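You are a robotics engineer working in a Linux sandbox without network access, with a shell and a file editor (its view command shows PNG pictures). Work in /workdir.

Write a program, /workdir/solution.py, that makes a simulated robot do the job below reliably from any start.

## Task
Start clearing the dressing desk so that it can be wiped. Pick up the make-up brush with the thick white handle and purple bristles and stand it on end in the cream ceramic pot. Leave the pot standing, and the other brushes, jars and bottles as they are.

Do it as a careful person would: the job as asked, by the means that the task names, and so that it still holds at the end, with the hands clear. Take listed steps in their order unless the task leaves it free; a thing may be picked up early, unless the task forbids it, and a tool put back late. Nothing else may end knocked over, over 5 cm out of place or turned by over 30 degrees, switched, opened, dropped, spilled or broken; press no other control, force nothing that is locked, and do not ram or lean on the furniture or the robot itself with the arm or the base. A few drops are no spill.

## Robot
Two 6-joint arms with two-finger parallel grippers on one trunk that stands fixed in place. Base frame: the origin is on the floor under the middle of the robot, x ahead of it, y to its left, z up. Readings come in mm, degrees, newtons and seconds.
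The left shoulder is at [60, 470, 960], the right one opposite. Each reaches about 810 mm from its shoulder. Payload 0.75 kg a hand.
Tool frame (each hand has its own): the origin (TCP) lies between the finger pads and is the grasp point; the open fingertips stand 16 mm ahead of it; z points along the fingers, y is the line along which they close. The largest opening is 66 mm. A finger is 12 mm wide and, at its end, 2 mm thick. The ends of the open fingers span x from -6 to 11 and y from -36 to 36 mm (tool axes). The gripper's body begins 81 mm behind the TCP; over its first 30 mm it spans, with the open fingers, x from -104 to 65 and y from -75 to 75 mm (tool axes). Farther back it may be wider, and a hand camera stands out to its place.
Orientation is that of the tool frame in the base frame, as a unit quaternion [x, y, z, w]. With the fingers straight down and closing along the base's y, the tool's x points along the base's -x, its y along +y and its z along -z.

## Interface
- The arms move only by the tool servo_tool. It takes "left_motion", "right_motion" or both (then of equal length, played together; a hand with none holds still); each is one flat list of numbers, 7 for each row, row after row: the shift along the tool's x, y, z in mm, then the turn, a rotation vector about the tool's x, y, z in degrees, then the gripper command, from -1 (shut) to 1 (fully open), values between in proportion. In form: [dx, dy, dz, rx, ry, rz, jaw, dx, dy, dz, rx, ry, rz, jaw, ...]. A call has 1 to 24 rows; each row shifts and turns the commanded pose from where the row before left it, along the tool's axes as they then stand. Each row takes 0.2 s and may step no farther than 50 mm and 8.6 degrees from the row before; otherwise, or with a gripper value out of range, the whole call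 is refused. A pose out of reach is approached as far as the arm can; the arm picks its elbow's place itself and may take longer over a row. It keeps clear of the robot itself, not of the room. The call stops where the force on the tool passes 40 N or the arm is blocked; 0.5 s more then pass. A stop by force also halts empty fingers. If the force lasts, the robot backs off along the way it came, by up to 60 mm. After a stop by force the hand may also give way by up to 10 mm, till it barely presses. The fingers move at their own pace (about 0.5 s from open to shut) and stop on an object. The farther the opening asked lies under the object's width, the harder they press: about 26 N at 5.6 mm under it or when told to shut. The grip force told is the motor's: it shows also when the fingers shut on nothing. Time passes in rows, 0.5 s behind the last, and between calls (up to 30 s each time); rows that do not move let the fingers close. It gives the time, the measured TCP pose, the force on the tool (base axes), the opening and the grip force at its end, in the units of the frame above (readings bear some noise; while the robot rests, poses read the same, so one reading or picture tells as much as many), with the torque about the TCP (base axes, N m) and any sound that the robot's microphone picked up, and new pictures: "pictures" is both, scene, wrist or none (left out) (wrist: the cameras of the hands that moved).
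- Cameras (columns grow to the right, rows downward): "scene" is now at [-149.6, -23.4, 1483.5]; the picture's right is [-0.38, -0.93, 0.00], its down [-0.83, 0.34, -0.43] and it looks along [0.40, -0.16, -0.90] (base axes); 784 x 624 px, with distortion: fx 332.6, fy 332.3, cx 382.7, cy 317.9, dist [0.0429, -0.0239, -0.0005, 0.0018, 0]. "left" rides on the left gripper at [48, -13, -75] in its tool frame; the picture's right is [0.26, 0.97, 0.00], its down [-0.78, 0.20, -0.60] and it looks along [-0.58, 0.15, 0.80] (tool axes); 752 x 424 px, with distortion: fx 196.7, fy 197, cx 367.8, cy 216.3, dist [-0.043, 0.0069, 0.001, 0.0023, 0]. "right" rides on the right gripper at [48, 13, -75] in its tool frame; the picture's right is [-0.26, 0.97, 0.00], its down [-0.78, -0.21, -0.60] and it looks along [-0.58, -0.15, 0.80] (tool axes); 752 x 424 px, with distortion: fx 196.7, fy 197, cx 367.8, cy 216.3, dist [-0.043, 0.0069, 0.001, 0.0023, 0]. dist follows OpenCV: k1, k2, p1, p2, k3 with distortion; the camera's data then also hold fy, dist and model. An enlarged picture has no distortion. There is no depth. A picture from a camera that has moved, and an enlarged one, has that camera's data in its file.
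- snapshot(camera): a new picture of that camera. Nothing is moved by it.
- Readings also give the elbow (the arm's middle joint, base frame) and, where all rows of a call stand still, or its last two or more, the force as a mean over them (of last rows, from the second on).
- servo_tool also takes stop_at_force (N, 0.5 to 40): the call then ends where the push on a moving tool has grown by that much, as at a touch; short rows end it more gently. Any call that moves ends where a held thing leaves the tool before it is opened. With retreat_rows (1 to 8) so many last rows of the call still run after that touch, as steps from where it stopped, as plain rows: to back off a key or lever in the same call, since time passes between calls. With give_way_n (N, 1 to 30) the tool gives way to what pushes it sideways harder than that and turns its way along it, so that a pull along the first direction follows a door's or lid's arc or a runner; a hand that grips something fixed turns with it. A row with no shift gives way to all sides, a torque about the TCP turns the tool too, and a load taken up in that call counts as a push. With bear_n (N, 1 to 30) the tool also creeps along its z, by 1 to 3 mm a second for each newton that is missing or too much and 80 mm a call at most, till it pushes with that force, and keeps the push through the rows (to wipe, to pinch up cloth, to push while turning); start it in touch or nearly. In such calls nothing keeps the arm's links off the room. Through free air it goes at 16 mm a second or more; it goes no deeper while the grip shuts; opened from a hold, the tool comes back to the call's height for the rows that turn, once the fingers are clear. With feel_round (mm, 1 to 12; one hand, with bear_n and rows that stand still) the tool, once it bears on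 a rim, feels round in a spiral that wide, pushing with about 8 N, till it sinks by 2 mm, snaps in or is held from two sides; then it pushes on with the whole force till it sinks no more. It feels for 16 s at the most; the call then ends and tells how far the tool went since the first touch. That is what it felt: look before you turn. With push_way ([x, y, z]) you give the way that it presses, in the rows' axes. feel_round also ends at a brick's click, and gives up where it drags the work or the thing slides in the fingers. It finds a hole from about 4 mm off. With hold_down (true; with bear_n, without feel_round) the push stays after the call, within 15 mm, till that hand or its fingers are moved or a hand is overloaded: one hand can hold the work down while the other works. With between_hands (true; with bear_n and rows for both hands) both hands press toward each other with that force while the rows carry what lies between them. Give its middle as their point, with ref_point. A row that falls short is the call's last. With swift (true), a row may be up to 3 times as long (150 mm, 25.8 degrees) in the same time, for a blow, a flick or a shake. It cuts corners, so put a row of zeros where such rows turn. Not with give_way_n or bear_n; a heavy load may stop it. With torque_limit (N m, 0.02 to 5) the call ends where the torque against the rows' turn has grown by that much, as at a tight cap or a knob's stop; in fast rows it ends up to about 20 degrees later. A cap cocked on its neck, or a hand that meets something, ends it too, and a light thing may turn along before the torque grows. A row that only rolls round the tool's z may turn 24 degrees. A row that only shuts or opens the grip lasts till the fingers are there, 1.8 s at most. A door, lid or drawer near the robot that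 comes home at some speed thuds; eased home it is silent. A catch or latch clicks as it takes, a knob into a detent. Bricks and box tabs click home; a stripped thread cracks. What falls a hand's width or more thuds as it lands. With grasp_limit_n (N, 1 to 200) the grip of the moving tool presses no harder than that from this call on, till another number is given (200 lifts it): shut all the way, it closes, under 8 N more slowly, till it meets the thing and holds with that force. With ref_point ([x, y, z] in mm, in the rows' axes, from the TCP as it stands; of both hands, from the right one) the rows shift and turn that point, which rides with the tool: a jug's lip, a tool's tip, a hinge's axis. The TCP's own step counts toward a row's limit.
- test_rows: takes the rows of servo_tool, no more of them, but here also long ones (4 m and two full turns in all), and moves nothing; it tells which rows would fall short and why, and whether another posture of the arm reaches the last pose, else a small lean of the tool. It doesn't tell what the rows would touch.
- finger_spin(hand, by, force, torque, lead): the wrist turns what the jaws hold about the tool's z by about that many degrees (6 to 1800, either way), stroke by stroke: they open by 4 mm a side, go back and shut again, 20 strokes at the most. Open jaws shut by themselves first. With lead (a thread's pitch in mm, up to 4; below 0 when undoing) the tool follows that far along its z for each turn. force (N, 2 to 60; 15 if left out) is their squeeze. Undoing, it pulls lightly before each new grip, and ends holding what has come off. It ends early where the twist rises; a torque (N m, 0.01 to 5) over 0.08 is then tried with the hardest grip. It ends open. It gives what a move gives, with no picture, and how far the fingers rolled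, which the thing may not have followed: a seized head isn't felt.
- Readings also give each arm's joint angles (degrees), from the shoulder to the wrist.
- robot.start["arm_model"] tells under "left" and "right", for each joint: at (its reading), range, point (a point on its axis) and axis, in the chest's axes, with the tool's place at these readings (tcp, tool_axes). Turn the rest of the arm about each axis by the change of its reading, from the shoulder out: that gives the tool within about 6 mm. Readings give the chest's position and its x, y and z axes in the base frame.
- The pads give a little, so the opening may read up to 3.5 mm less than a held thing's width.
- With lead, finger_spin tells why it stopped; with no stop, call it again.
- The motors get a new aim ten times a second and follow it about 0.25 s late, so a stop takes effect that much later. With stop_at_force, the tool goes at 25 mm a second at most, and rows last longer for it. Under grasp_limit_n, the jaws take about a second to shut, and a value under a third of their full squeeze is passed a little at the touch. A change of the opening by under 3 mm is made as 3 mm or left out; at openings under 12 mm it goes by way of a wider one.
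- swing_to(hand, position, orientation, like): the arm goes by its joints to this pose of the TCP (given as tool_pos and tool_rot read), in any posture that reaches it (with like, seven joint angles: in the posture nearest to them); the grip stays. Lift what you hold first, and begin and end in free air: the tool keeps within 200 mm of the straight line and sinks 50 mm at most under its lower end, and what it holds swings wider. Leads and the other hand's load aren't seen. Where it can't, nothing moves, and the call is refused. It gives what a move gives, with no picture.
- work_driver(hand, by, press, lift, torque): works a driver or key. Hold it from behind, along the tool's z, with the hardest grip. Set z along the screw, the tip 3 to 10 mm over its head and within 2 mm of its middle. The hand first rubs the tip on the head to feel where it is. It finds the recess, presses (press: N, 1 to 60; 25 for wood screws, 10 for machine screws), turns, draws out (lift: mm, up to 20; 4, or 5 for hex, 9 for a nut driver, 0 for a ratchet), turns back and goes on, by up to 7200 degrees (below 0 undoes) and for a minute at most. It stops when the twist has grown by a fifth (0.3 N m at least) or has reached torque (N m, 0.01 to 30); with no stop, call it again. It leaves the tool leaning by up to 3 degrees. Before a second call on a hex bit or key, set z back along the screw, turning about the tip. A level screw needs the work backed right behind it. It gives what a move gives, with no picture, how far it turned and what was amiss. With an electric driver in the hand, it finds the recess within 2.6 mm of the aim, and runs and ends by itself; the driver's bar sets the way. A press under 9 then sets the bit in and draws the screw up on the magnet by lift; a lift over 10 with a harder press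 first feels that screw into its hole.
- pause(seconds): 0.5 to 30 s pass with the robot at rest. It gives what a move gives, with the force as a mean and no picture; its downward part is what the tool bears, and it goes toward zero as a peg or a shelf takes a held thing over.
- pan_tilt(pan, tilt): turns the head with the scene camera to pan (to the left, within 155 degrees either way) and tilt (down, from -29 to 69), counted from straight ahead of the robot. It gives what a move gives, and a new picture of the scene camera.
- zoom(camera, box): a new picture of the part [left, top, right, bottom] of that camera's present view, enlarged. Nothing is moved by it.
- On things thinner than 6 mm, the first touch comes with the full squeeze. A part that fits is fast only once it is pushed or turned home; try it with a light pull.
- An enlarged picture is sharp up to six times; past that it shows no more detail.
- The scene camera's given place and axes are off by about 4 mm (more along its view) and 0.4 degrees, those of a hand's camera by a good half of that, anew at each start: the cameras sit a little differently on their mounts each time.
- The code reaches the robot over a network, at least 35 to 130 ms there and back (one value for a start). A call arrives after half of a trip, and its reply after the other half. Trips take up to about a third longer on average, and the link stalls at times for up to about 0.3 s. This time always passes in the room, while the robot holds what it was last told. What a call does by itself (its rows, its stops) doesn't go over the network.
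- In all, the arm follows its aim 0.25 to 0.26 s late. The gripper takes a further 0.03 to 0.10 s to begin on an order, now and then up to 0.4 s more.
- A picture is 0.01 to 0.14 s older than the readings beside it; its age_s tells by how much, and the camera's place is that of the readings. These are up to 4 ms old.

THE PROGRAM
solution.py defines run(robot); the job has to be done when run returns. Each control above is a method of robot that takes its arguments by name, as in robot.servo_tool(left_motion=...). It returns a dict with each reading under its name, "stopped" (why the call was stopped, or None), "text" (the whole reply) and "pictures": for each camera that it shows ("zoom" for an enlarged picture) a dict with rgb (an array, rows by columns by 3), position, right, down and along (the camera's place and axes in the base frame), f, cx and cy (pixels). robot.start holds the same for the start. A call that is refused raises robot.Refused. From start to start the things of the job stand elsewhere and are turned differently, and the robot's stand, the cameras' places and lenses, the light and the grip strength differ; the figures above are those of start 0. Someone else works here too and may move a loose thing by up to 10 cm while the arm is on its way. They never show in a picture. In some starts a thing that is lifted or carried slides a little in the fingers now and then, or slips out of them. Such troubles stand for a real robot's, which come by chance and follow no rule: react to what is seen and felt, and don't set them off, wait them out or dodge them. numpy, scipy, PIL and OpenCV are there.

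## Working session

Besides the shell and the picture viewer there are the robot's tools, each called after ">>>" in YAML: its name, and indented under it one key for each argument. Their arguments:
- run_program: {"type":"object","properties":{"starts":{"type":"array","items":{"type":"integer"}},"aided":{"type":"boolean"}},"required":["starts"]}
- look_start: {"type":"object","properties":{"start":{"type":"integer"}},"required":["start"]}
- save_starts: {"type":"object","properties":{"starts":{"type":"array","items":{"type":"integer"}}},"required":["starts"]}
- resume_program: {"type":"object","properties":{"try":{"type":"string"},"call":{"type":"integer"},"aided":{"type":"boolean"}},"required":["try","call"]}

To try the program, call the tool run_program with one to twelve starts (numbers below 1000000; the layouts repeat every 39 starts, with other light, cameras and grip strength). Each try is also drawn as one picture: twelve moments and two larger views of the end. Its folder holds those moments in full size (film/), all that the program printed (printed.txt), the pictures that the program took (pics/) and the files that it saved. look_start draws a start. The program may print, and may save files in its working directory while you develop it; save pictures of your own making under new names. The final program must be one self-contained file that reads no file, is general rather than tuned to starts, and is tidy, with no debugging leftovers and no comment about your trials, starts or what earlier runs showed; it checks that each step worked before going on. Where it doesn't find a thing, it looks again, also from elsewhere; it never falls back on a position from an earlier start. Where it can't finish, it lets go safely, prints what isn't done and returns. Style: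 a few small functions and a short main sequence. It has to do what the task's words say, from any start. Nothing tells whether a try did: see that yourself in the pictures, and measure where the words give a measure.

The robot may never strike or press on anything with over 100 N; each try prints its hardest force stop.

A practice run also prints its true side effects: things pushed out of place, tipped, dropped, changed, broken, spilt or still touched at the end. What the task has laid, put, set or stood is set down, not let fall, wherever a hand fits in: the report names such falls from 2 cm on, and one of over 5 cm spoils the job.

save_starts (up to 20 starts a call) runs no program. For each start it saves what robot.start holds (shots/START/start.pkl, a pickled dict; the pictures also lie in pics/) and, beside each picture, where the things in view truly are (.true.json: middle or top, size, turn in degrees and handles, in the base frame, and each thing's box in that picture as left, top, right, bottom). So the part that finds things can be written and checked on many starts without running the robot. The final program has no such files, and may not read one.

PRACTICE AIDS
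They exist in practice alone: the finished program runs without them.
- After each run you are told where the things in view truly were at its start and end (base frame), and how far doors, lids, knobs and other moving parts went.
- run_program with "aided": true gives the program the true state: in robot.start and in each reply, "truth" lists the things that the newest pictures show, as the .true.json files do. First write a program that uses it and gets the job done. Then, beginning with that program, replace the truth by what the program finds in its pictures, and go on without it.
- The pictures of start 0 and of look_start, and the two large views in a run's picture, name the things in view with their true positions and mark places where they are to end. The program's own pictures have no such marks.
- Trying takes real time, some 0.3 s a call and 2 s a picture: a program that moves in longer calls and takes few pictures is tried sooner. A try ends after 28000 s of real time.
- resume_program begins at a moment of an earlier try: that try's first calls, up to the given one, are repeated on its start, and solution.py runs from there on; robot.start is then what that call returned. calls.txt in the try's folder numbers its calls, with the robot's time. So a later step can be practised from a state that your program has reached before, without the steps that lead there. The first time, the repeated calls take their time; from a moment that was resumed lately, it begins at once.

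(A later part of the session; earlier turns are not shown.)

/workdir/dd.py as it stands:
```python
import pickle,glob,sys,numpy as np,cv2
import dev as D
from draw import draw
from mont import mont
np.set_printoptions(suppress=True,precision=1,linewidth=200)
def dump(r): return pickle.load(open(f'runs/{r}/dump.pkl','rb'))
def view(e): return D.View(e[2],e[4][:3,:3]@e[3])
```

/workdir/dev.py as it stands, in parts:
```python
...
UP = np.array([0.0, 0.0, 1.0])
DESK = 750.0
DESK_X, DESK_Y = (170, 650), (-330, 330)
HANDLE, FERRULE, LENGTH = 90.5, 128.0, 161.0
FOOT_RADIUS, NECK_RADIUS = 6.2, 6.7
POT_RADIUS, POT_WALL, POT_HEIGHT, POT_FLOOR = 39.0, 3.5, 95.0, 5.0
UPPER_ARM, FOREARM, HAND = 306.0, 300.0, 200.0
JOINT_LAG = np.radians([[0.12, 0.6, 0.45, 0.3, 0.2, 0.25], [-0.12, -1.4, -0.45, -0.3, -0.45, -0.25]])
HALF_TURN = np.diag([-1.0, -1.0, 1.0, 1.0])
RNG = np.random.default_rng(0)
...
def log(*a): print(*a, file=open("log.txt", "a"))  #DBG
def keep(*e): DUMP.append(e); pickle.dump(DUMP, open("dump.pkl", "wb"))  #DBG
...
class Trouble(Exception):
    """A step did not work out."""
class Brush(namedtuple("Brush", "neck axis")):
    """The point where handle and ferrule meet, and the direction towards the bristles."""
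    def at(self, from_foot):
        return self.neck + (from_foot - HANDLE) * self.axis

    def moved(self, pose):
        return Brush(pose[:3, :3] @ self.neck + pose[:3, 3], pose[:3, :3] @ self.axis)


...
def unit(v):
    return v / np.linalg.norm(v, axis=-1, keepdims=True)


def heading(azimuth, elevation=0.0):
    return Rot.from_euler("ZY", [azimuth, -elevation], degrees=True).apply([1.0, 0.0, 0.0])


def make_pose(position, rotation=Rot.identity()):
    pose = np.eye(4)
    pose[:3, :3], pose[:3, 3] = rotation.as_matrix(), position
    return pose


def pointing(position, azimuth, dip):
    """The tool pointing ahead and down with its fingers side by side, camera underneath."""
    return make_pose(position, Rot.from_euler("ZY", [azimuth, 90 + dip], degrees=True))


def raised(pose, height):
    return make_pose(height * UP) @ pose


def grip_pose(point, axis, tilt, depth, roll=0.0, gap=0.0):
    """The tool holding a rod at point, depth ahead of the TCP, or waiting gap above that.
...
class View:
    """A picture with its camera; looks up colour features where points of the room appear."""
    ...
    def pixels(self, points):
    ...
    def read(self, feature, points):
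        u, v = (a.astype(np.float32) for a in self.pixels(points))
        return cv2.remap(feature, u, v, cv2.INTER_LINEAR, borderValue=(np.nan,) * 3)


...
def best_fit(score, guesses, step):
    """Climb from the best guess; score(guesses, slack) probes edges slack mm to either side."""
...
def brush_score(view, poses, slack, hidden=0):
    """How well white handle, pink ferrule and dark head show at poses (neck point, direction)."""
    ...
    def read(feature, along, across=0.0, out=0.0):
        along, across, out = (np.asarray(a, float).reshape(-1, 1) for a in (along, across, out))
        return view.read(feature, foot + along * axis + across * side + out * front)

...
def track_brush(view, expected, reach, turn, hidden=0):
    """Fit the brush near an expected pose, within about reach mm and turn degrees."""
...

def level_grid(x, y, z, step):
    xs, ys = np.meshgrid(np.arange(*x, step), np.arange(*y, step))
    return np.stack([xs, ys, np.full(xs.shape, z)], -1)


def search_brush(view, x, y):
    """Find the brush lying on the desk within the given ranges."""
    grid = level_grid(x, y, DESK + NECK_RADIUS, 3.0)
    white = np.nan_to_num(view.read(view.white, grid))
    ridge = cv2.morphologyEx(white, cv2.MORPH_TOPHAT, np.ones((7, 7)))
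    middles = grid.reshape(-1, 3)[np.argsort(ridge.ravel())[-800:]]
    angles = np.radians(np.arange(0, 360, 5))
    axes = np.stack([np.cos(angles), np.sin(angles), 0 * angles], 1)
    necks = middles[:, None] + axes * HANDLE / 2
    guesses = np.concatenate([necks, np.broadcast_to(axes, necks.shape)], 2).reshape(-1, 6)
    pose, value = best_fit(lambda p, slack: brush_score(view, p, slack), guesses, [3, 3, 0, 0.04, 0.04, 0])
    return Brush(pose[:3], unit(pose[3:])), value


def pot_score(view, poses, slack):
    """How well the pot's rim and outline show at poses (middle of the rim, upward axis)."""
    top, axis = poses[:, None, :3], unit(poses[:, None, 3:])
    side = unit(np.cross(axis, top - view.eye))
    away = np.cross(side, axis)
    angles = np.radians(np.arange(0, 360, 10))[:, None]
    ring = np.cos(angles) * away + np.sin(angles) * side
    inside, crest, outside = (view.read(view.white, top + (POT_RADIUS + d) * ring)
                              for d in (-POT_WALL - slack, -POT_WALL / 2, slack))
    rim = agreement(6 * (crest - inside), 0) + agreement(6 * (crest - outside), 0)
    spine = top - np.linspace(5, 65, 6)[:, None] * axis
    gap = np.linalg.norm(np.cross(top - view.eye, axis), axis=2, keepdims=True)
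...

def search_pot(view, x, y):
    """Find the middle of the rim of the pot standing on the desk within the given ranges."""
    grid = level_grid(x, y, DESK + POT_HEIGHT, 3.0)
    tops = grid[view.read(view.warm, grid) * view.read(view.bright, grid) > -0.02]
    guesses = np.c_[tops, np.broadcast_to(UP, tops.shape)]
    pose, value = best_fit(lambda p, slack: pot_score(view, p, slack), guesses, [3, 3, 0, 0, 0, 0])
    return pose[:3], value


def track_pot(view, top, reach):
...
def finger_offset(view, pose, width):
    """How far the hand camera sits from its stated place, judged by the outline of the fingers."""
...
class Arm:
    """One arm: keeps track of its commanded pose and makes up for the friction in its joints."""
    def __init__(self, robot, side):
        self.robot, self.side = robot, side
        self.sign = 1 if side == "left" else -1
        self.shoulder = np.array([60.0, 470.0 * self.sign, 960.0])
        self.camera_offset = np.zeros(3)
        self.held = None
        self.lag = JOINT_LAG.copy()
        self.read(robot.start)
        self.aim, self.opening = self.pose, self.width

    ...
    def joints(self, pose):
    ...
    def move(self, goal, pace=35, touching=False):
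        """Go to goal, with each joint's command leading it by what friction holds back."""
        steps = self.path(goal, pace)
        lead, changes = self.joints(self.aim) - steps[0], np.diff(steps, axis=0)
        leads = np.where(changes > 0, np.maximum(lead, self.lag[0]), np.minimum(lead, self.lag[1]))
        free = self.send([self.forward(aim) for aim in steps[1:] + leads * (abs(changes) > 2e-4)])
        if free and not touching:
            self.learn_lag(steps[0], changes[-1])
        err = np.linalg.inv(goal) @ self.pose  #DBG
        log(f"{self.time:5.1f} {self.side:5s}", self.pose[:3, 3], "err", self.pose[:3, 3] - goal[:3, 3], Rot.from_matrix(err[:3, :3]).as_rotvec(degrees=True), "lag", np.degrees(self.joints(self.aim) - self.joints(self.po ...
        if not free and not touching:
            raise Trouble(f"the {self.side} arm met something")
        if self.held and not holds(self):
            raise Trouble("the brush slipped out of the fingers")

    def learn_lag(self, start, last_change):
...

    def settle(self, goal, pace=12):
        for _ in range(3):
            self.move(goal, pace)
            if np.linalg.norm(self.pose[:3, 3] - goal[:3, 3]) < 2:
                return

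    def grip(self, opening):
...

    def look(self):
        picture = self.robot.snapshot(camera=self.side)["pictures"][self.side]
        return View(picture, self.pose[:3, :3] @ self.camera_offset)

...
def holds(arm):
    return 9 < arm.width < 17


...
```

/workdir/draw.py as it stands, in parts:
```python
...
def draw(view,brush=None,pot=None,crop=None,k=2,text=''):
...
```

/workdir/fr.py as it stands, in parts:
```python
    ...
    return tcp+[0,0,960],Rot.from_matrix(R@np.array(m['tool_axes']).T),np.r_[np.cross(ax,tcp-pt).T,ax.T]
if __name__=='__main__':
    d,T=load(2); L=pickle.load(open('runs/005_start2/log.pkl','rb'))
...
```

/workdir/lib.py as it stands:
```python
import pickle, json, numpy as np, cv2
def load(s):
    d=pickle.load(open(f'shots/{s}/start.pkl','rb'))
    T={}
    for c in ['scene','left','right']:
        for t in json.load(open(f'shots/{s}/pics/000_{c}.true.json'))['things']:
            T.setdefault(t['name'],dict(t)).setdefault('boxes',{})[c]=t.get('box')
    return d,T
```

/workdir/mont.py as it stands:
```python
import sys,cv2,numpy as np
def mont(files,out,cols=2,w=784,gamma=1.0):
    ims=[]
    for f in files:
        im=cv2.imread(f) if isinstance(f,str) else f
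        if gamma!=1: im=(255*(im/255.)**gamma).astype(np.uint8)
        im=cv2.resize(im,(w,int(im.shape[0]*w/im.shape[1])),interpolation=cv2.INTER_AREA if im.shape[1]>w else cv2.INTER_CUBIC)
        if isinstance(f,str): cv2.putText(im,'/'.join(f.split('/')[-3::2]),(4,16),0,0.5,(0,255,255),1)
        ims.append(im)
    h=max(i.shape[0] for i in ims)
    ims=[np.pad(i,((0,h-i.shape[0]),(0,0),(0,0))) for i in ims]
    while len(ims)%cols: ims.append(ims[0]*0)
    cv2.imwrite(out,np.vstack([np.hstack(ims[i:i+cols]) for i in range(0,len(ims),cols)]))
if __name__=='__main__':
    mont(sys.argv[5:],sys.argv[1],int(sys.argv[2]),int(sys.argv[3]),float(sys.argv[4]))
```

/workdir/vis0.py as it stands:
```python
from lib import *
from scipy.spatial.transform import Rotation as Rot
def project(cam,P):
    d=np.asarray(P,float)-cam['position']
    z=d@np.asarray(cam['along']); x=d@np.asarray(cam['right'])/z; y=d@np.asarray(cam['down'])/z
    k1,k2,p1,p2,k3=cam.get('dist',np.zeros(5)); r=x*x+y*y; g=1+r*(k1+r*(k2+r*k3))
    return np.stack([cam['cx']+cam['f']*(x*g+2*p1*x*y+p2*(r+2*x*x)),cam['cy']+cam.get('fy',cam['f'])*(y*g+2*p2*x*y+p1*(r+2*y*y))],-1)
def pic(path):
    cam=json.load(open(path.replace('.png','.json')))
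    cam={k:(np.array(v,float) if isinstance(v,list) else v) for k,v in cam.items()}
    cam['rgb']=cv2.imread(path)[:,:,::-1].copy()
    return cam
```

View /workdir/pics/a.png

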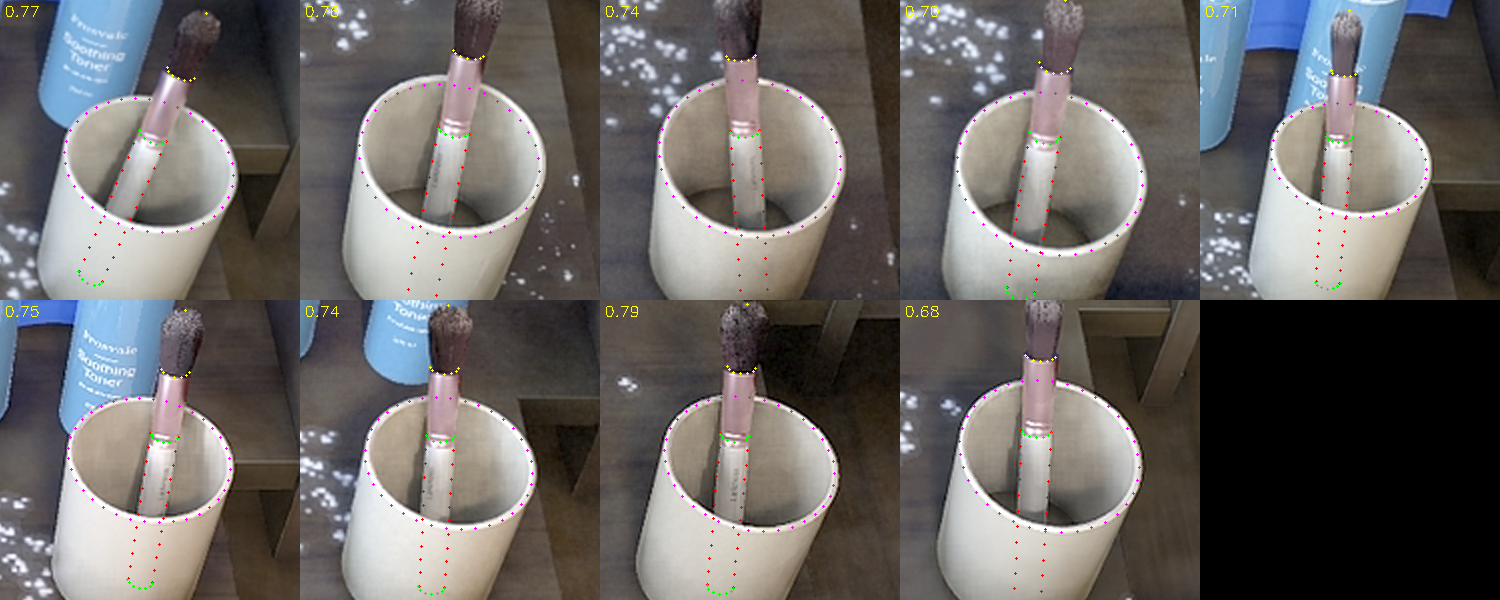

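```bash
cd /workdir && cat > t7.py <<'E'
from dd import *
from scipy.spatial.transform import Rotation as Rot
import time
def track_held(view, expected, pinch, hidden=0):
    start=np.r_[(expected.neck-pinch)@expected.axis,0,0,0,expected.axis]
    spread=np.repeat([10,1.5,0.3],[1,3,3])
    def poses(p):
        axis=D.unit(p[:,4:]); return np.c_[pinch+p[:,1:4]+p[:,:1]*axis,axis]
    def score(p,slack): return D.brush_score(view,poses(p),slack,hidden)-0.01*(((p-start)/spread)**2).sum(1)
    p,_=D.best_fit(score,start+D.RNG.normal(size=(8000,7))*spread*0.7,np.repeat([2,1,0.04],[1,3,3]))
    q=poses(p[None]); return D.Brush(q[0,:3],q[0,3:]),float(D.brush_score(view,q,1.8,hidden)[0])
if __name__=='__main__':
  for r in sorted(glob.glob('runs/009*')+glob.glob('runs/010*')):
    E=dump(r[5:])
    for e,s0 in (([e for e in E if e[0]=='giver'][0],28),([e for e in E if e[0]=='right' and e[9]][0],108)):
        v=view(e); b0=D.Brush(*e[5]); inv=np.linalg.inv(e[4]); l0=b0.moved(inv)
        s0=90.5+(np.array([3,0,9])-l0.neck)@l0.axis
        out=r[9:]+f' {e[0]:5s}'
        ang=lambda b:np.degrees(np.arcsin(abs(b.moved(inv).axis[2])))
        for da,ds in((0,0),(20,8),(-20,-8),(20,-8),(-20,8)):
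            pinch=b0.at(s0)
            ax=Rot.from_rotvec(e[4][:3,1]*da,degrees=True).apply(b0.axis); exp=D.Brush(pinch+ax*(90.5-s0+ds),ax)
            t=time.time(); b,val=track_held(v,exp,pinch); out+=f' | s{90.5+(pinch-b.neck)@b.axis:.0f} {ang(b):.0f} {val:.2f}'
        print(out,'nom',f's{s0:.0f} {ang(b0):.0f} {time.time()-t:.1f}s')
E
python3 t7.py; python3 - <<'E'
from dd import *
# false matches: expected pose shifted sideways
import collections
res=collections.defaultdict(list)
for r in sorted(glob.glob('runs/010*')):
    E=dump(r[5:])
    for k,e in enumerate([e for e in E if e[0] in('left','right')]):
        v=view(e); b=D.Brush(*e[8]); side=D.unit(np.cross(b.axis,b.neck-v.eye))
        for d in(-60,-35,35,60):
            c,val=D.track_brush(v,D.Brush(b.neck+side*d,b.axis),e[6],e[7],e[10])
            if np.linalg.norm(np.cross(c.neck-b.neck,b.axis))>12: res[k].append(val)
for k in res: print(k,len(res[k]),np.round(np.percentile(res[k],[50,90,100])*100))
res=collections.defaultdict(list)
for r in sorted(glob.glob('runs/010*')):
    for k,e in enumerate([e for e in dump(r[5:]) if e[0]=='pot']):
        v=view(e)
        for d in([0,90,0],[0,-90,0],[90,0,0],[60,60,0],[60,-60,0],[-50,0,0],[0,40,0],[0,-40,0],[40,0,0]):
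            p,val=D.track_pot(v,e[5]+d,(22,7)[k])
            if np.linalg.norm((p-e[5])[:2])>12: res[k].append(val)
for k in res: print('pot',k,len(res[k]),np.round(np.percentile(res[k],[50,90,100])*100))
E
```

```text
start100 giver | s28 38 0.74 | s29 37 0.74 | s28 38 0.74 | s28 38 0.74 | s27 41 0.76 nom s29 33 0.1s
start100 right | s112 39 0.82 | s112 39 0.82 | s111 43 0.83 | s112 38 0.80 | s111 43 0.83 nom s110 45 0.1s
start101 giver | s28 39 0.76 | s27 39 0.75 | s28 39 0.76 | s28 39 0.76 | s27 39 0.75 nom s27 31 0.1s
start101 right | s107 41 0.82 | s107 41 0.82 | s107 41 0.82 | s107 32 0.81 | s107 41 0.82 nom s107 44 0.1s
start102 giver | s28 35 0.75 | s28 34 0.75 | s28 34 0.75 | s28 34 0.75 | s28 35 0.75 nom s28 32 0.1s
start102 right | s108 41 0.81 | s108 37 0.81 | s108 40 0.80 | s108 37 0.80 | s108 40 0.81 nom s107 44 0.1s
start103 giver | s30 37 0.77 | s30 37 0.77 | s30 37 0.77 | s30 36 0.77 | s29 37 0.77 nom s27 33 0.1s
start103 right | s110 37 0.82 | s110 37 0.82 | s109 42 0.83 | s110 37 0.82 | s109 42 0.83 nom s108 44 0.1s
start104 giver | s41 37 0.71 | s33 35 0.66 | s42 38 0.73 | s43 33 0.71 | s34 47 0.70 nom s29 34 0.1s
start104 right | s110 45 0.87 | s110 45 0.87 | s110 45 0.87 | s110 45 0.87 | s110 45 0.87 nom s109 45 0.1s
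start105 giver | s27 38 0.77 | s27 37 0.77 | s27 38 0.77 | s27 37 0.77 | s27 38 0.77 nom s27 31 0.1s
start105 right | s108 40 0.80 | s108 40 0.80 | s108 40 0.80 | s108 39 0.80 | s108 40 0.80 nom s106 45 0.1s
start106 giver | s29 37 0.75 | s29 37 0.75 | s29 37 0.75 | s29 37 0.75 | s29 37 0.75 nom s27 32 0.1s
start106 right | s106 37 0.81 | s106 37 0.81 | s106 41 0.81 | s104 18 0.73 | s103 58 0.74 nom s106 43 0.1s
start107 giver | s28 35 0.73 | s28 34 0.73 | s27 35 0.73 | s28 34 0.73 | s26 38 0.73 nom s27 32 0.1s
start107 right | s108 41 0.82 | s106 41 0.81 | s108 41 0.82 | s108 37 0.81 | s108 41 0.82 nom s106 43 0.1s
start108 giver | s29 36 0.76 | s30 35 0.76 | s29 35 0.77 | s30 34 0.76 | s29 36 0.76 nom s28 33 0.1s
start108 right | s110 46 0.87 | s111 39 0.84 | s110 46 0.88 | s110 42 0.83 | s110 46 0.88 nom s108 45 0.1s
1 29 [46. 52. 53.]
2 32 [46. 51. 53.]
4 31 [43. 58. 66.]
5 32 [44. 59. 67.]
6 32 [43. 64. 67.]
7 32 [45. 61. 72.]
8 32 [52. 63. 72.]
0 7 [55. 58. 58.]
3 8 [51. 66. 66.]
pot 0 41 [23. 30. 36.]
pot 1 72 [16. 28. 34.]
```

```bash
cd /workdir && ls runs/010_start101/pics | grep right.png | tail -5; python3 - <<'E'
from dd import *
from vis0 import pic
ims=[]
for r in sorted(glob.glob('runs/009*')+glob.glob('runs/010*')):
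    E=dump(r[5:]); e=[e for e in E if e[0]=='after'][0]
    fs=sorted(glob.glob(r+'/pics/*right.png'))[-3:-1]; out=r[5:]
    for f in fs:
        v=D.View(pic(f),e[4][:3,:3]@e[3]); p,val=D.track_pot(v,e[5],8); out+=f' | {p-e[5]} {val:.2f}'
        neg=[D.track_pot(v,e[5]+d,8)[1] for d in([0,70,0],[0,-70,0],[70,0,0],[50,50,0],[50,-50,0])]; out+=f' neg {max(neg):.2f}'
    ims.append(draw(v,pot=p,k=1)[:260,170:570]); print(out)
mont(ims[:8],'pics/a.png',4,380)
E
```

```text
054_right.png
057_right.png
060_right.png
064_right.png
068_right.png
009_start100 | [ 0.9 -2.3 -1.1] 0.28 neg 0.26 | [-5.6  5.  -5.8] 0.67 neg 0.25
010_start101 | [-0.5  0.1  0.5] 0.22 neg 0.26 | [-0.4  3.  -2. ] 0.53 neg 0.20
010_start102 | [-2.6  3.7  4.1] 0.22 neg 0.28 | [ 6.8 -4.3 -0.8] 0.57 neg 0.29
010_start103 | [-1.6 -0.5  1.1] 0.31 neg 0.31 | [ 2.1  1.1 -2.7] 0.71 neg 0.32
010_start104 | [ 1.4 -0.7 -0.7] 0.27 neg 0.30 | [-7.4  2.9 -6.2] 0.66 neg 0.18
010_start105 | [ 0.6 -0.4  1.4] 0.28 neg 0.29 | [ 9.5 -1.5  0.7] 0.66 neg 0.26
010_start106 | [ 0.6  2.8 -0.3] 0.28 neg 0.33 | [ 7.6 -1.5  0.3] 0.66 neg 0.34
010_start107 | [1.7 1.6 0.5] 0.26 neg 0.32 | [ 4.7 -1.2  0.6] 0.67 neg 0.30
010_start108 | [-0.3 -0.9 -1.7] 0.27 neg 0.28 | [-12.1   0.8  -8.1] 0.62 neg 0.30
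```

View /workdir/pics/a.png

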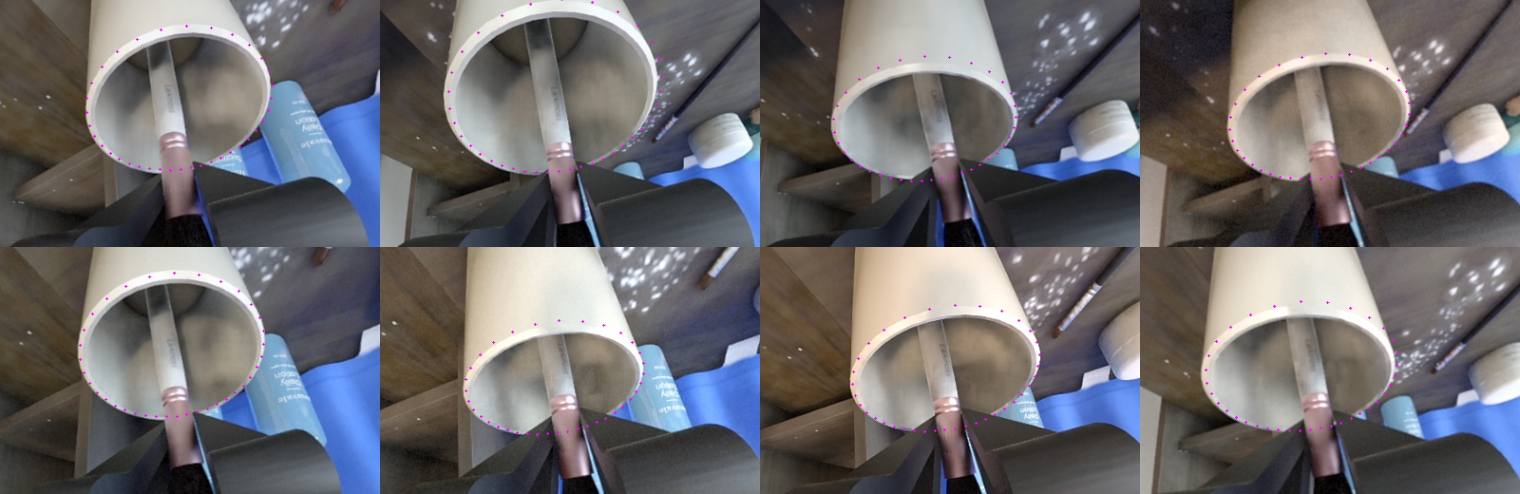

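```bash
cd /workdir && cp dev.py dev_010.py && python3 - <<'E'
s=open('dev.py').read()
def rep(a,b,n=1):
    global s
    assert s.count(a)>=1,a
    s=s.replace(a,b)
rep('''HALF_TURN =''','''PLATFORM_X, PLATFORM_Z = 190.0, 833.0
HAND_OUTLINE = np.array([[x, side * y, z] for side in (1, -1) for x, y, z in (
    (-20, 25, -30), (0, 45, -55), (0, 75, -81), (65, 25, -81), (-50, 25, -95), (-104, 21, -100), (-104, 21, -145))])
HALF_TURN =''')
rep('''def level_grid(''','''def track_held(view, expected, pinch):
    """Fit a brush that may have slid or pivoted at the point pinch between the fingers."""
    start = np.r_[(expected.neck - pinch) @ expected.axis, 0, 0, 0, expected.axis]
    spread = np.repeat([10, 2, 0.25], [1, 3, 3])

    def poses(states):
        axis = unit(states[:, 4:])
        return np.c_[pinch + states[:, 1:4] + states[:, :1] * axis, axis]

    def score(states, slack):
        return brush_score(view, poses(states), slack) - 0.01 * (((states - start) / spread) ** 2).sum(1)

    state, _ = best_fit(score, start + RNG.normal(size=(16000, 7)) * spread * 0.7, np.repeat([2, 1, 0.04], [1, 3, 3]))
    pose = poses(state[None])
    return Brush(pose[0, :3], pose[0, 3:]), float(brush_score(view, pose, 1.8)[0])


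def level_grid(''')
rep('''def level_grid(x, y, z, step):
    xs, ys = np.meshgrid(np.arange(*x, step), np.arange(*y, step))''','''def level_grid(z):
    xs, ys = np.meshgrid(np.arange(*DESK_X, 3.0), np.arange(*DESK_Y, 3.0))''')
rep('''def search_brush(view, x, y):
    """Find the brush lying on the desk within the given ranges."""
    grid = level_grid(x, y, DESK + NECK_RADIUS, 3.0)''','''def search_lying(view):
    """The brush if it is seen lying on the desk, else None."""
    grid = level_grid(DESK + NECK_RADIUS)''')
rep('''[3, 3, 0, 0.04, 0.04, 0])
    return Brush(pose[:3], unit(pose[3:])), value
''','''[3, 3, 0, 0.04, 0.04, 0])
    log("   lying", pose[:3] - 10 * unit(pose[3:]), unit(pose[3:]) * 100, round(value, 2))  #DBG
    return Brush(pose[:3], unit(pose[3:])) if value > 0.77 else None


def search_standing(view, pot):
    """The brush if it is seen standing in the pot, else None."""
    axes = np.array([heading(azimuth, elevation) for azimuth in range(0, 360, 6) for elevation in (56, 63, 70)])
    feet = pot + (POT_FLOOR - POT_HEIGHT) * UP + [1, 1, 0] * (29 * unit(axes * [1, 1, 0]) - 90 * axes / axes[:, 2:])
    pose, value = best_fit(lambda p, slack: brush_score(view, p, slack, hidden=60),
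                           np.c_[feet + HANDLE * axes, axes], [3, 3, 2, 0.03, 0.03, 0.03])
    brush = Brush(pose[:3], unit(pose[3:]))
    log("   standing", brush.neck - pot, brush.axis * 100, round(value, 2))  #DBG
    return brush if value > 0.6 and brush.axis[2] > 0.7 else None
''')
rep('''def search_pot(view, x, y):
    """Find the middle of the rim of the pot standing on the desk within the given ranges."""
    grid = level_grid(x, y, DESK + POT_HEIGHT, 3.0)
    tops = grid[view.read(view.warm, grid) * view.read(view.bright, grid) > -0.02]
''','''def search_pot(view):
    """The middle of the pot's rim if the pot is seen standing on the desk, else None."""
    tops = level_grid(DESK + POT_HEIGHT).reshape(-1, 3)
''')
rep('''[3, 3, 0, 0, 0, 0])
    return pose[:3], value
''','''[3, 3, 0, 0, 0, 0])
    log("   potsearch", pose[:3], round(value, 2))  #DBG
    return pose[:3] if value > 0.42 else None
''')
rep('''        self.camera_offset = np.zeros(3)
''','''        self.camera_offset = None
''')
rep('''        if not free and not touching:
            raise Trouble(f"the {self.side} arm met something")
        if self.held and not holds(self):
            raise Trouble("the brush slipped out of the fingers")
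''','''        if self.held and self.width < 7:
            self.held = None
            raise Trouble("the brush slipped out of the fingers")
        if not free and not touching:
            raise Trouble(f"the {self.side} arm met something")
''')
rep('''    def settle(self, goal, pace=12):
        for _ in range(3):
            self.move(goal, pace)
            if np.linalg.norm(self.pose[:3, 3] - goal[:3, 3]) < 2:
                return
''','''    def settle(self, goal):
        for _ in range(3):
            self.move(goal, pace=12)
            if np.linalg.norm(self.pose[:3, 3] - goal[:3, 3]) < 2.5:
                return

    def touch_down(self, goal):
        """Sink slowly to a goal that lies a little beyond the first contact."""
        for _ in range(2):
            self.move(goal, pace=5, touching=True)
            if self.pose[2, 3] - goal[2, 3] < 7:
                return
''')
i=s.index('    def look(self):')
s=s[:i]+'''    def release(self):
        """Open the fingers a little and draw them back."""
        self.held = None
        self.grip(max(self.width + 14, 24))
        self.move(self.pose @ make_pose([0, 0, -60]), pace=12)

    def look(self):
        picture = self.robot.snapshot(camera=self.side)["pictures"][self.side]
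        if self.camera_offset is None:
            self.camera_offset = finger_offset(View(picture), self.pose, self.width)
        return View(picture, self.pose[:3, :3] @ self.camera_offset)

    def park(self):
        """Rise clear of everything on the desk and wait at the side, out of the scene camera's view."""
        pose = pointing([240, 290 * self.sign, 1050], -10 * self.sign, 50)
        if self.camera_offset is None:
            self.move(pointing([240, self.pose[1, 3], 1060], -10 * self.sign, 70))
        elif self.pose[2, 3] < 960:
            self.move(raised(self.pose, 980 - self.pose[2, 3]), pace=20)
        now = self.joints(self.pose)
        if np.linalg.norm(self.pose[:3, 3] - pose[:3, 3]) > 20 or self.camera_offset is None:
            self.move(min(pose, pose @ HALF_TURN, key=lambda p: abs(self.joints(p) - now).sum()))
        if self.camera_offset is None:
            self.look()

    def misfit(self, pose, pot, limit):
        """By how much the hand at pose is out of reach, or too near the pot, the platform or things behind limit."""
        x, y, z = pose[:3, :3] @ HAND_OUTLINE.T + pose[:3, 3:]
        return max(np.linalg.norm(pose[:3, 3] - HAND * pose[:3, 2] - self.shoulder) - 595,
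                   np.max(5 * (np.degrees(abs(self.joints(pose)[3:])) - [165, 120, 165])),
                   np.minimum(POT_RADIUS + 20 - np.hypot(x - pot[0], y - pot[1]), pot[2] + 10 - z).max(),
                   np.minimum(PLATFORM_X + 10 - x, PLATFORM_Z + 10 - z).max(),
                   np.minimum(x - limit, DESK + 180 - z).max(), 0)


# The job

def desk_views(robot, arms):
    """The desk as the scene camera sees it, then as each hand's camera does."""
    view = View(robot.pan_tilt(pan=0, tilt=52)["pictures"]["scene"])
    u, v = view.pixels(np.array([[x, y, DESK + 50] for x in DESK_X for y in DESK_Y]))
    box = [int(u.min()), int(v.min()) - 15, int(u.max()), int(v.max()) + 15]
    yield View(robot.zoom(camera="scene", box=box)["pictures"]["zoom"])
    for arm in arms:
        arm.move(pointing([280, 90 * arm.sign, 1030], -20 * arm.sign, 90))
        view = arm.look()
        arm.park()
        yield view


def survey(robot, arms):
    """Find the pot and, unless a hand has it, the brush."""
    pot = None
    for view in desk_views(robot, arms):
        keep("survey", 0, view.picture)  #DBG
        found = search_pot(view)
        pot = pot if found is None else found
        if pot is not None:
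            brush = arms[0].held or arms[1].held or search_lying(view) or search_standing(view, pot)
            if brush:
                return pot, brush
    raise Trouble("the pot is not to be seen" if pot is None else "the brush is not to be seen")


def see_brush(arm, expected, reach, hidden):
    view = arm.look()
    brush, value = track_brush(view, expected, reach, 6, hidden)
    keep(arm.side, arm.time, view.picture, arm.camera_offset, arm.pose, tuple(expected), reach, 6, tuple(brush), False, hidden)  #DBG
    local = brush.moved(np.linalg.inv(arm.pose))  #DBG
    log("   brush", brush.at(80.5), brush.axis * 100, round(value, 2), "d", brush.neck - expected.neck, "local", local.neck, local.axis * 100)  #DBG
    if value < (0.72 if hidden else 0.63):
        raise Trouble("the brush is not where it was")
    return brush


def see_held(arm, view):
    """Find anew how the brush sits in the fingers."""
    expected = arm.held.moved(arm.pose)
    pinch = expected.at(HANDLE + (arm.pose[:3, 3] + 9 * arm.pose[:3, 2] - expected.neck) @ expected.axis)
    brush, value = track_held(view, expected, pinch)
    keep(arm.side, arm.time, view.picture, arm.camera_offset, arm.pose, tuple(expected), 0, 0, tuple(brush), True, 0)  #DBG
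    local = brush.moved(np.linalg.inv(arm.pose))  #DBG
    log("   held", round(value, 2), "s %.1f -> %.1f" % tuple(HANDLE + (pinch - b.neck) @ b.axis for b in (expected, brush)), "tilt %.0f -> %.0f" % tuple(np.degrees(np.arcsin(abs(b.axis[2]))) for b in (arm.held, local)), local.neck, local.axis * 100)  #DBG
    if value > 0.66:
        arm.held = brush.moved(np.linalg.inv(arm.pose))


def see_pot(arm, view, expected, reach):
    pot, value = track_pot(view, expected, reach)
    log("   pot", pot, round(value, 2), "foot", arm.held.moved(arm.pose).at(0) - pot)  #DBG
    keep("pot", arm.time, view.picture, arm.camera_offset, arm.pose, pot, expected)  #DBG
    if value < 0.4:
        raise Trouble("the pot is not where it was")
    return pot


def home_in(arm, brush, grip, gaps, hidden=0):
    """Come down on the brush in steps, finding it anew in the hand camera at each."""
    axis = brush.axis
    arm.move(grip(brush, gaps[0]))
    brush = see_brush(arm, brush, 22, hidden)
    for gap in gaps[1:]:
        arm.settle(grip(brush, gap))
        brush = see_brush(arm, Brush(brush.neck, axis), 7, hidden)
    return brush


def take_hold(arm, brush):
    arm.grip(0)
    if not 9 < arm.width < 17:
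        raise Trouble("the fingers missed the brush")
    held = brush.moved(np.linalg.inv(arm.pose))
    arm.held = Brush(held.neck * [1, 0, 1], unit(held.axis * [1, 0, 1]))
    keep("grip", arm.time, arm.look().picture, arm.camera_offset, arm.pose, tuple(arm.held))  #DBG


def desk_grip(brush, station, tilt, gap=0):
    """The tool holding the lying brush station mm from its foot, leaning out over the nearer end."""
    way = 1 if station < HANDLE else -1
    return grip_pose(brush.at(station), way * unit(brush.axis * [1, 1, 0.5]), tilt, 10.5, gap=gap)


def choose_grip(left, right, brush, pot, home):
    """The handiest grip that there is room for; what stands farther back than the brush's first place is avoided."""
    grips = [(left, 28, 33), (right, 108, 35), (left, 28, 20), (right, 28, 33), (left, 28, 8), (right, 28, 15)]
    misfits = [arm.misfit(desk_grip(brush, *grip), pot, home.neck[0]) for arm, *grip in grips]
    log("   misfits", np.array(misfits))  #DBG
    if min(misfits) > 15:
        raise Trouble("there is no room to grip the brush")
    return grips[np.argmin(misfits)]


def pick_up(arm, brush, station, tilt):
    """Lift the brush off the desk; return where this arm found it."""
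    def grip(seen, gap):
        return desk_grip(seen, station, tilt, gap)

    arm.opening = 23
    arm.move(make_pose([-40, 80 * arm.sign, 0]) @ grip(brush, 220))
    brush = home_in(arm, brush, grip, (100, 40, 14))
    arm.touch_down(grip(brush, -1))
    take_hold(arm, brush.moved(make_pose((arm.pose[2, 3] - grip(brush, 0)[2, 3]) * UP)))
    arm.move(raised(arm.pose, 20), pace=8)
    arm.move(make_pose([-25, 8 * arm.sign, 105]) @ arm.pose, pace=15)
    return brush


def lay_down(arm, place):
    """Lay the held brush on the desk at place."""
    tilt = min(np.degrees(np.arcsin(abs(arm.held.axis[2]))), 35)
    arm.move(make_pose([-40, 0, 0]) @ desk_grip(place, 15, tilt, 150), pace=20)
    arm.settle(desk_grip(place, 15, tilt, 40))
    arm.touch_down(desk_grip(place, 15, tilt))
    arm.release()


def hand_over(giver, taker, home):
    """Offer the brush in the free air in front of its first place and take it over by the ferrule."""
    def grip(seen, gap):
        return grip_pose(seen.at(108), -seen.axis, 45, 7, -30, gap)

    place = np.clip(home.neck + [-120, -27, 0], [330, -60, 925], [400, -10, 925])
    direction = heading(-25, 20)
    tilt = min(np.degrees(np.arcsin(abs(giver.held.axis[2]))) + 4, 37)
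    giver.move(grip_pose(place - 80 * direction, direction, tilt, 10.5), pace=15)
    taker.opening = 50
    taker.move(pointing(place + [-50, -50, 130], 10, 60))
    see_held(giver, giver.look())
    brush = home_in(taker, giver.held.moved(giver.pose), grip, (75, 45, 22, 0), hidden=45)
    take_hold(taker, brush)
    giver.release()
    giver.park()


def stand_in_pot(arm, pot):
    """Lower the brush foot first into the pot and let go once it stands on the bottom."""
    def upright(short, height):
        pose = pointing([0, 0, 0], -5, np.clip(np.degrees(np.arcsin(abs(arm.held.axis[2]))) + 8, 50, 70))
        brush = arm.held.moved(pose)
        return make_pose(pot + [-short, 0, height] - np.r_[brush.at(45)[:2], brush.at(0)[2]]) @ pose

    arm.move(raised(arm.pose, max(980 - arm.pose[2, 3], 0)), pace=15)
    for short, height, reach in ((60, 40, 22), (42, 25, 7)):
        arm.move(upright(short, height))
        view = arm.look()
        see_held(arm, view)
        pot = see_pot(arm, view, pot, reach)
    arm.settle(upright(0, 20))
    arm.move(upright(0, -65), pace=15)
    pot = see_pot(arm, arm.look(), pot, 8)
    arm.touch_down(upright(0, POT_FLOOR - POT_HEIGHT - 3))
    arm.release()


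def recover(left, right):
    """Take the empty hands away from whatever they were about to grip."""
    for arm in (right, left):
        if not arm.held and arm.pose[2, 3] < 1000:
            arm.release()


def run(robot):
    left, right = arms = Arm(robot, "left"), Arm(robot, "right")
    home, troubled = None, False
    for _ in range(8):
        try:
            if troubled:
                recover(left, right)
            troubled = False
            right.park()
            if not left.held:
                left.park()
                pot, brush = survey(robot, arms)
            if not left.held and not right.held:
                if brush.axis[2] > 0.7:
                    print("The brush stands in the pot.")
                    return
                home = home or brush
                arm, station, tilt = choose_grip(left, right, brush, pot, home)
                found = pick_up(arm, brush, station, tilt)
                if arm is right and station < HANDLE:
                    lay_down(right, home.moved(make_pose(found.neck - brush.neck)))
            if left.held:
                hand_over(left, right, home)
            if right.held:
                stand_in_pot(right, pot)
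        except (Trouble, robot.Refused) as trouble:
            print("Setback:", trouble)
            log("TROUBLE", trouble)  #DBG
            troubled = True
    print("Not done: the brush does not stand in the pot.")
'''
open('dev.py','w').write(s)
E
cat > t8.py <<'E'
from dd import *
from lib import load
D.log=lambda *a:None
class R: pass
r=R(); r.start,T=load(2); L,Rr=D.Arm(r,'left'),D.Arm(r,'right')
import os
for s in sorted(map(int,os.listdir('shots'))):
    d,T=load(s)
    try: B=np.array(T['blush brush']['middle']); P=np.array(T['brush pot']['middle'])+[0,0,47]
    except KeyError: print(s,'x'); continue
    ax=D.heading(-20); b=D.Brush(B+10*ax,ax); w=[]
    for k in range(30):
        e=np.r_[np.random.randn(2)*6,0]; c=D.Brush(b.neck+e,D.heading(-20+np.random.randn()*1.5))
        w.append(L.misfit(D.desk_grip(c,28,33),P+e,c.neck[0]))
    print(s,B[:2],P[:2],round(max(w),1),end=' ; ')
E
python3 t8.py; cp dev.py solution.py
```

```text
0 x
1 x
2 x
3 x
4 x
5 x
6 x
7 x
8 x
9 x
10 x
11 x
12 x
13 x
14 x
15 x
16 x
17 x
18 x
19 x
20 x
21 x
22 x
23 x
24 x
25 x
26 x
27 x
28 x
29 x
30 x
31 x
32 x
33 x
34 x
35 x
36 x
37 x
38 x
```

```bash
cd /workdir && python3 -c "
from lib import *
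d,T=load(2); print(T['blush brush'],T['brush pot'])"
```

```text
{'name': 'blush brush', 'centre': [431.0, 21.0, 757.0], 'size': [16.0, 22.0, 161.0], 'yaw': 160.0, 'tilt': 89, 'foot_top_z': [748.0, 766.0], 'box': [318, 241, 342, 299], 'boxes': {'scene': [318, 241, 342, 299], 'left': [292, 107, 323, 153], 'right': [471, 102, 499, 158]}} {'name': 'brush pot', 'centre': [258.0, -97.0, 798.0], 'size': [80.0, 78.0, 95.0], 'yaw': 112.0, 'tilt': 0, 'foot_top_z': [750.0, 845.0], 'box': [375, 287, 418, 346], 'boxes': {'scene': [375, 287, 418, 346], 'left': [150, -5, 258, 40], 'right': [386, 25, 453, 99]}}
```

```bash
cd /workdir && sed -i "s/'middle'/'centre'/g; s/print(s,B\[:2\],P\[:2\],round(max(w),1),end=' ; ')/print(s,round(max(w),1),end=' ; ')/" t8.py && python3 t8.py; python3 - <<'E'
from dd import *
import time
D.log=lambda *a:None
e=[e for e in dump('010_start101') if e[0]=='survey'][0]; v=D.View(e[2])
for f in (lambda:D.search_pot(v),lambda:D.search_lying(v),lambda:D.search_standing(v,e[4])):
    t=time.time(); print(f(),round(time.time()-t,1))
E
```

```text
0 0 ; 1 2.3 ; 2 0.2 ; 3 0 ; 4 0 ; 5 0 ; 6 0 ; 7 0 ; 8 0 ; 9 0 ; 10 0 ; 11 0 ; 12 0 ; 13 3.0 ; 14 0 ; 15 0 ; 16 0 ; 17 0 ; 18 0 ; 19 2.8 ; 20 0 ; 21 0 ; 22 0.2 ; 23 0 ; 24 2.1 ; 25 5.2 ; 26 0 ; 27 0 ; 28 0 ; 29 0 ; 30 0 ; 31 4.3 ; 32 0.3 ; 33 4.2 ; 34 4.4 ; 35 0 ; 36 0 ; 37 0 ; 38 2.4 ; [ 271.8 -143.5  845. ] 0.2
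Brush(neck=array([497.3, -32.1, 756.7]), axis=array([ 0.9, -0.3,  0. ])) 0.5
None 0.0
```

>>> run_program:
  starts: [109]

```text
start 109: the program ran to its end; ended at 71 s after 62 calls; force stops 0; side effects: none; picture: runs/011_start109/film.png
truly, at the start (base frame, mm): blush brush middle [431.0, 21.0, 757.0], turned 160.0 degrees; brush pot middle [361.0, -124.0, 798.0], turned -47.0 degrees; toner cap middle [468.0, -117.0, 903.0], turned -90.0 degrees; tissue pack middle [506.0, -362.0, 1144.0], turned -89.0 degrees; lotion pump middle [483.0, -39.0, 907.0], slid to -0.0 (shut 0.0, open 9.0); face powder jar lid middle [426.0, 84.0, 791.0], turned -100.0 degrees; eyeliner pen middle [291.0, 149.0, 754.0], turned -34.0 degrees; eyeliner pen cap middle [257.0, 169.0, 754.0], turned -30.0 degrees; cleansing balm jar lid middle [448.0, 156.0, 790.0], turned -90.0 degrees; lip brush middle [345.0, 33.0, 753.0], turned 153.0 degrees; powder brush middle [368.0, 200.0, 757.0], turned 120.0 degrees; face powder jar middle [426.0, 84.0, 769.0], turned -100.0 degrees; toner bottle middle [468.0, -117.0, 827.0], turned -90.0 degrees; face cream jar lid middle [446.0, 230.0, 793.0], turned -70.0 degrees; night cream tub middle [500.0, -300.0, 1365.0], turned -90.0 degrees; cleansing balm jar middle [448.0, 156.0, 767.0], turned -90.0 degrees
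truly, at the end (base frame, mm): blush brush middle [376.0, -129.0, 825.0], turned -132.0 degrees; brush pot middle [361.0, -124.0, 798.0], turned -47.0 degrees; tissue pack middle [506.0, -362.0, 1144.0], turned -89.0 degrees; lip liner middle [321.0, 290.0, 754.0], turned -173.0 degrees; lip balm middle [349.0, 335.0, 757.0], turned -174.0 degrees; lip liner cap middle [354.0, 295.0, 754.0], turned -172.0 degrees; foundation cap middle [442.0, 283.0, 804.0], turned -84.0 degrees; toner cap middle [468.0, -117.0, 903.0], turned -90.0 degrees; eyeliner pen cap middle [257.0, 169.0, 754.0], turned -30.0 degrees; lip balm cap middle [373.0, 339.0, 757.0], turned -169.0 degrees; eyeliner brush middle [354.0, 383.0, 753.0], turned -37.0 degrees; eyebrow brush middle [399.0, 319.0, 756.0], turned -85.0 degrees; face cream jar lid middle [446.0, 230.0, 793.0], turned -70.0 degrees; eyeliner pen middle [291.0, 149.0, 754.0], turned -34.0 degrees; foundation bottle middle [442.0, 283.0, 777.0], turned -84.0 degrees; eyeshadow brush middle [392.0, 385.0, 755.0], turned 157.0 degrees
truly, parts that move: lotion pump slides from 0 (shut) to 9 (open) mm: -0 at the start, -0 to -0 on the way, -0 at the end
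The brush stands in the pot.
```

```bash
cd /workdir && python3 - <<'E'
s=open('dev.py').read()
a='''    if min(misfits) > 15:
        raise Trouble("there is no room to grip the brush")
    return grips[np.argmin(misfits)]
'''
b='''    for grip, misfit in zip(grips, misfits):
        if misfit <= min(min(misfits) + 8, 18):
            return grip
    raise Trouble("there is no room to grip the brush")
'''
assert a in s
open('dev.py','w').write(s.replace(a,b))
E
cp dev.py solution.py
cat > summ.py <<'E'
import sys,glob,re
for r in sorted(glob.glob('runs/'+sys.argv[1]+'*')):
    try: L=open(r+'/log.txt').read().split('\n')
    except: continue
    out=r[10:]+' '; prev=''
    for l in L:
        w=l.split()
        if l.startswith('   brush'):
            m=re.search(r'\] (\-?\d\.\d+) d \[(.*?)\]',l); d=[float(x) for x in m.group(2).split()]
            out+=f' b{float(m.group(1))*100:.0f}/{sum(x*x for x in d)**.5:.0f}'
        elif l.startswith('   pot '):
            m=re.search(r'\] (\-?\d\.\d+) foot \[(.*?)\]',l); out+=f' P{float(m.group(1))*100:.0f}({",".join(str(round(float(x))) for x in m.group(2).split())})'
        elif w and w[0] in('lying','standing','potsearch'): out+=f' {w[0][0]}{float(w[-1])*100:.0f}'
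        elif l.startswith('   held'): out+=f' H{float(w[1])*100:.0f}(s{float(w[3]):.0f}>{float(w[5]):.0f},t{w[7]}>{w[9]})'
        elif ' grip 0 ' in l:
            m=re.search(r'err \[(.*?)\]',prev); out+=(f' z{float(m.group(1).split()[2]):.0f}' if m else '')+' G'+w[-2]
        elif l.startswith('TROUBLE') or l.startswith('STOP'): out+=' <'+l+'>'
        prev=l
    print(out)
E
python3 summ.py 011
```

```text
tart109  p76 l94 b95/17 b73/4 b69/1 z4 G11.9 H72(s27>24,t19>27) b83/22 b86/4 b83/1 b84/1 G11.5 H83(s108>110,t45>40) P61(-82,7,46) H89(s110>110,t40>48) P50(-38,-4,21) P64(-8,-2,-67) p74 l66 s74
```

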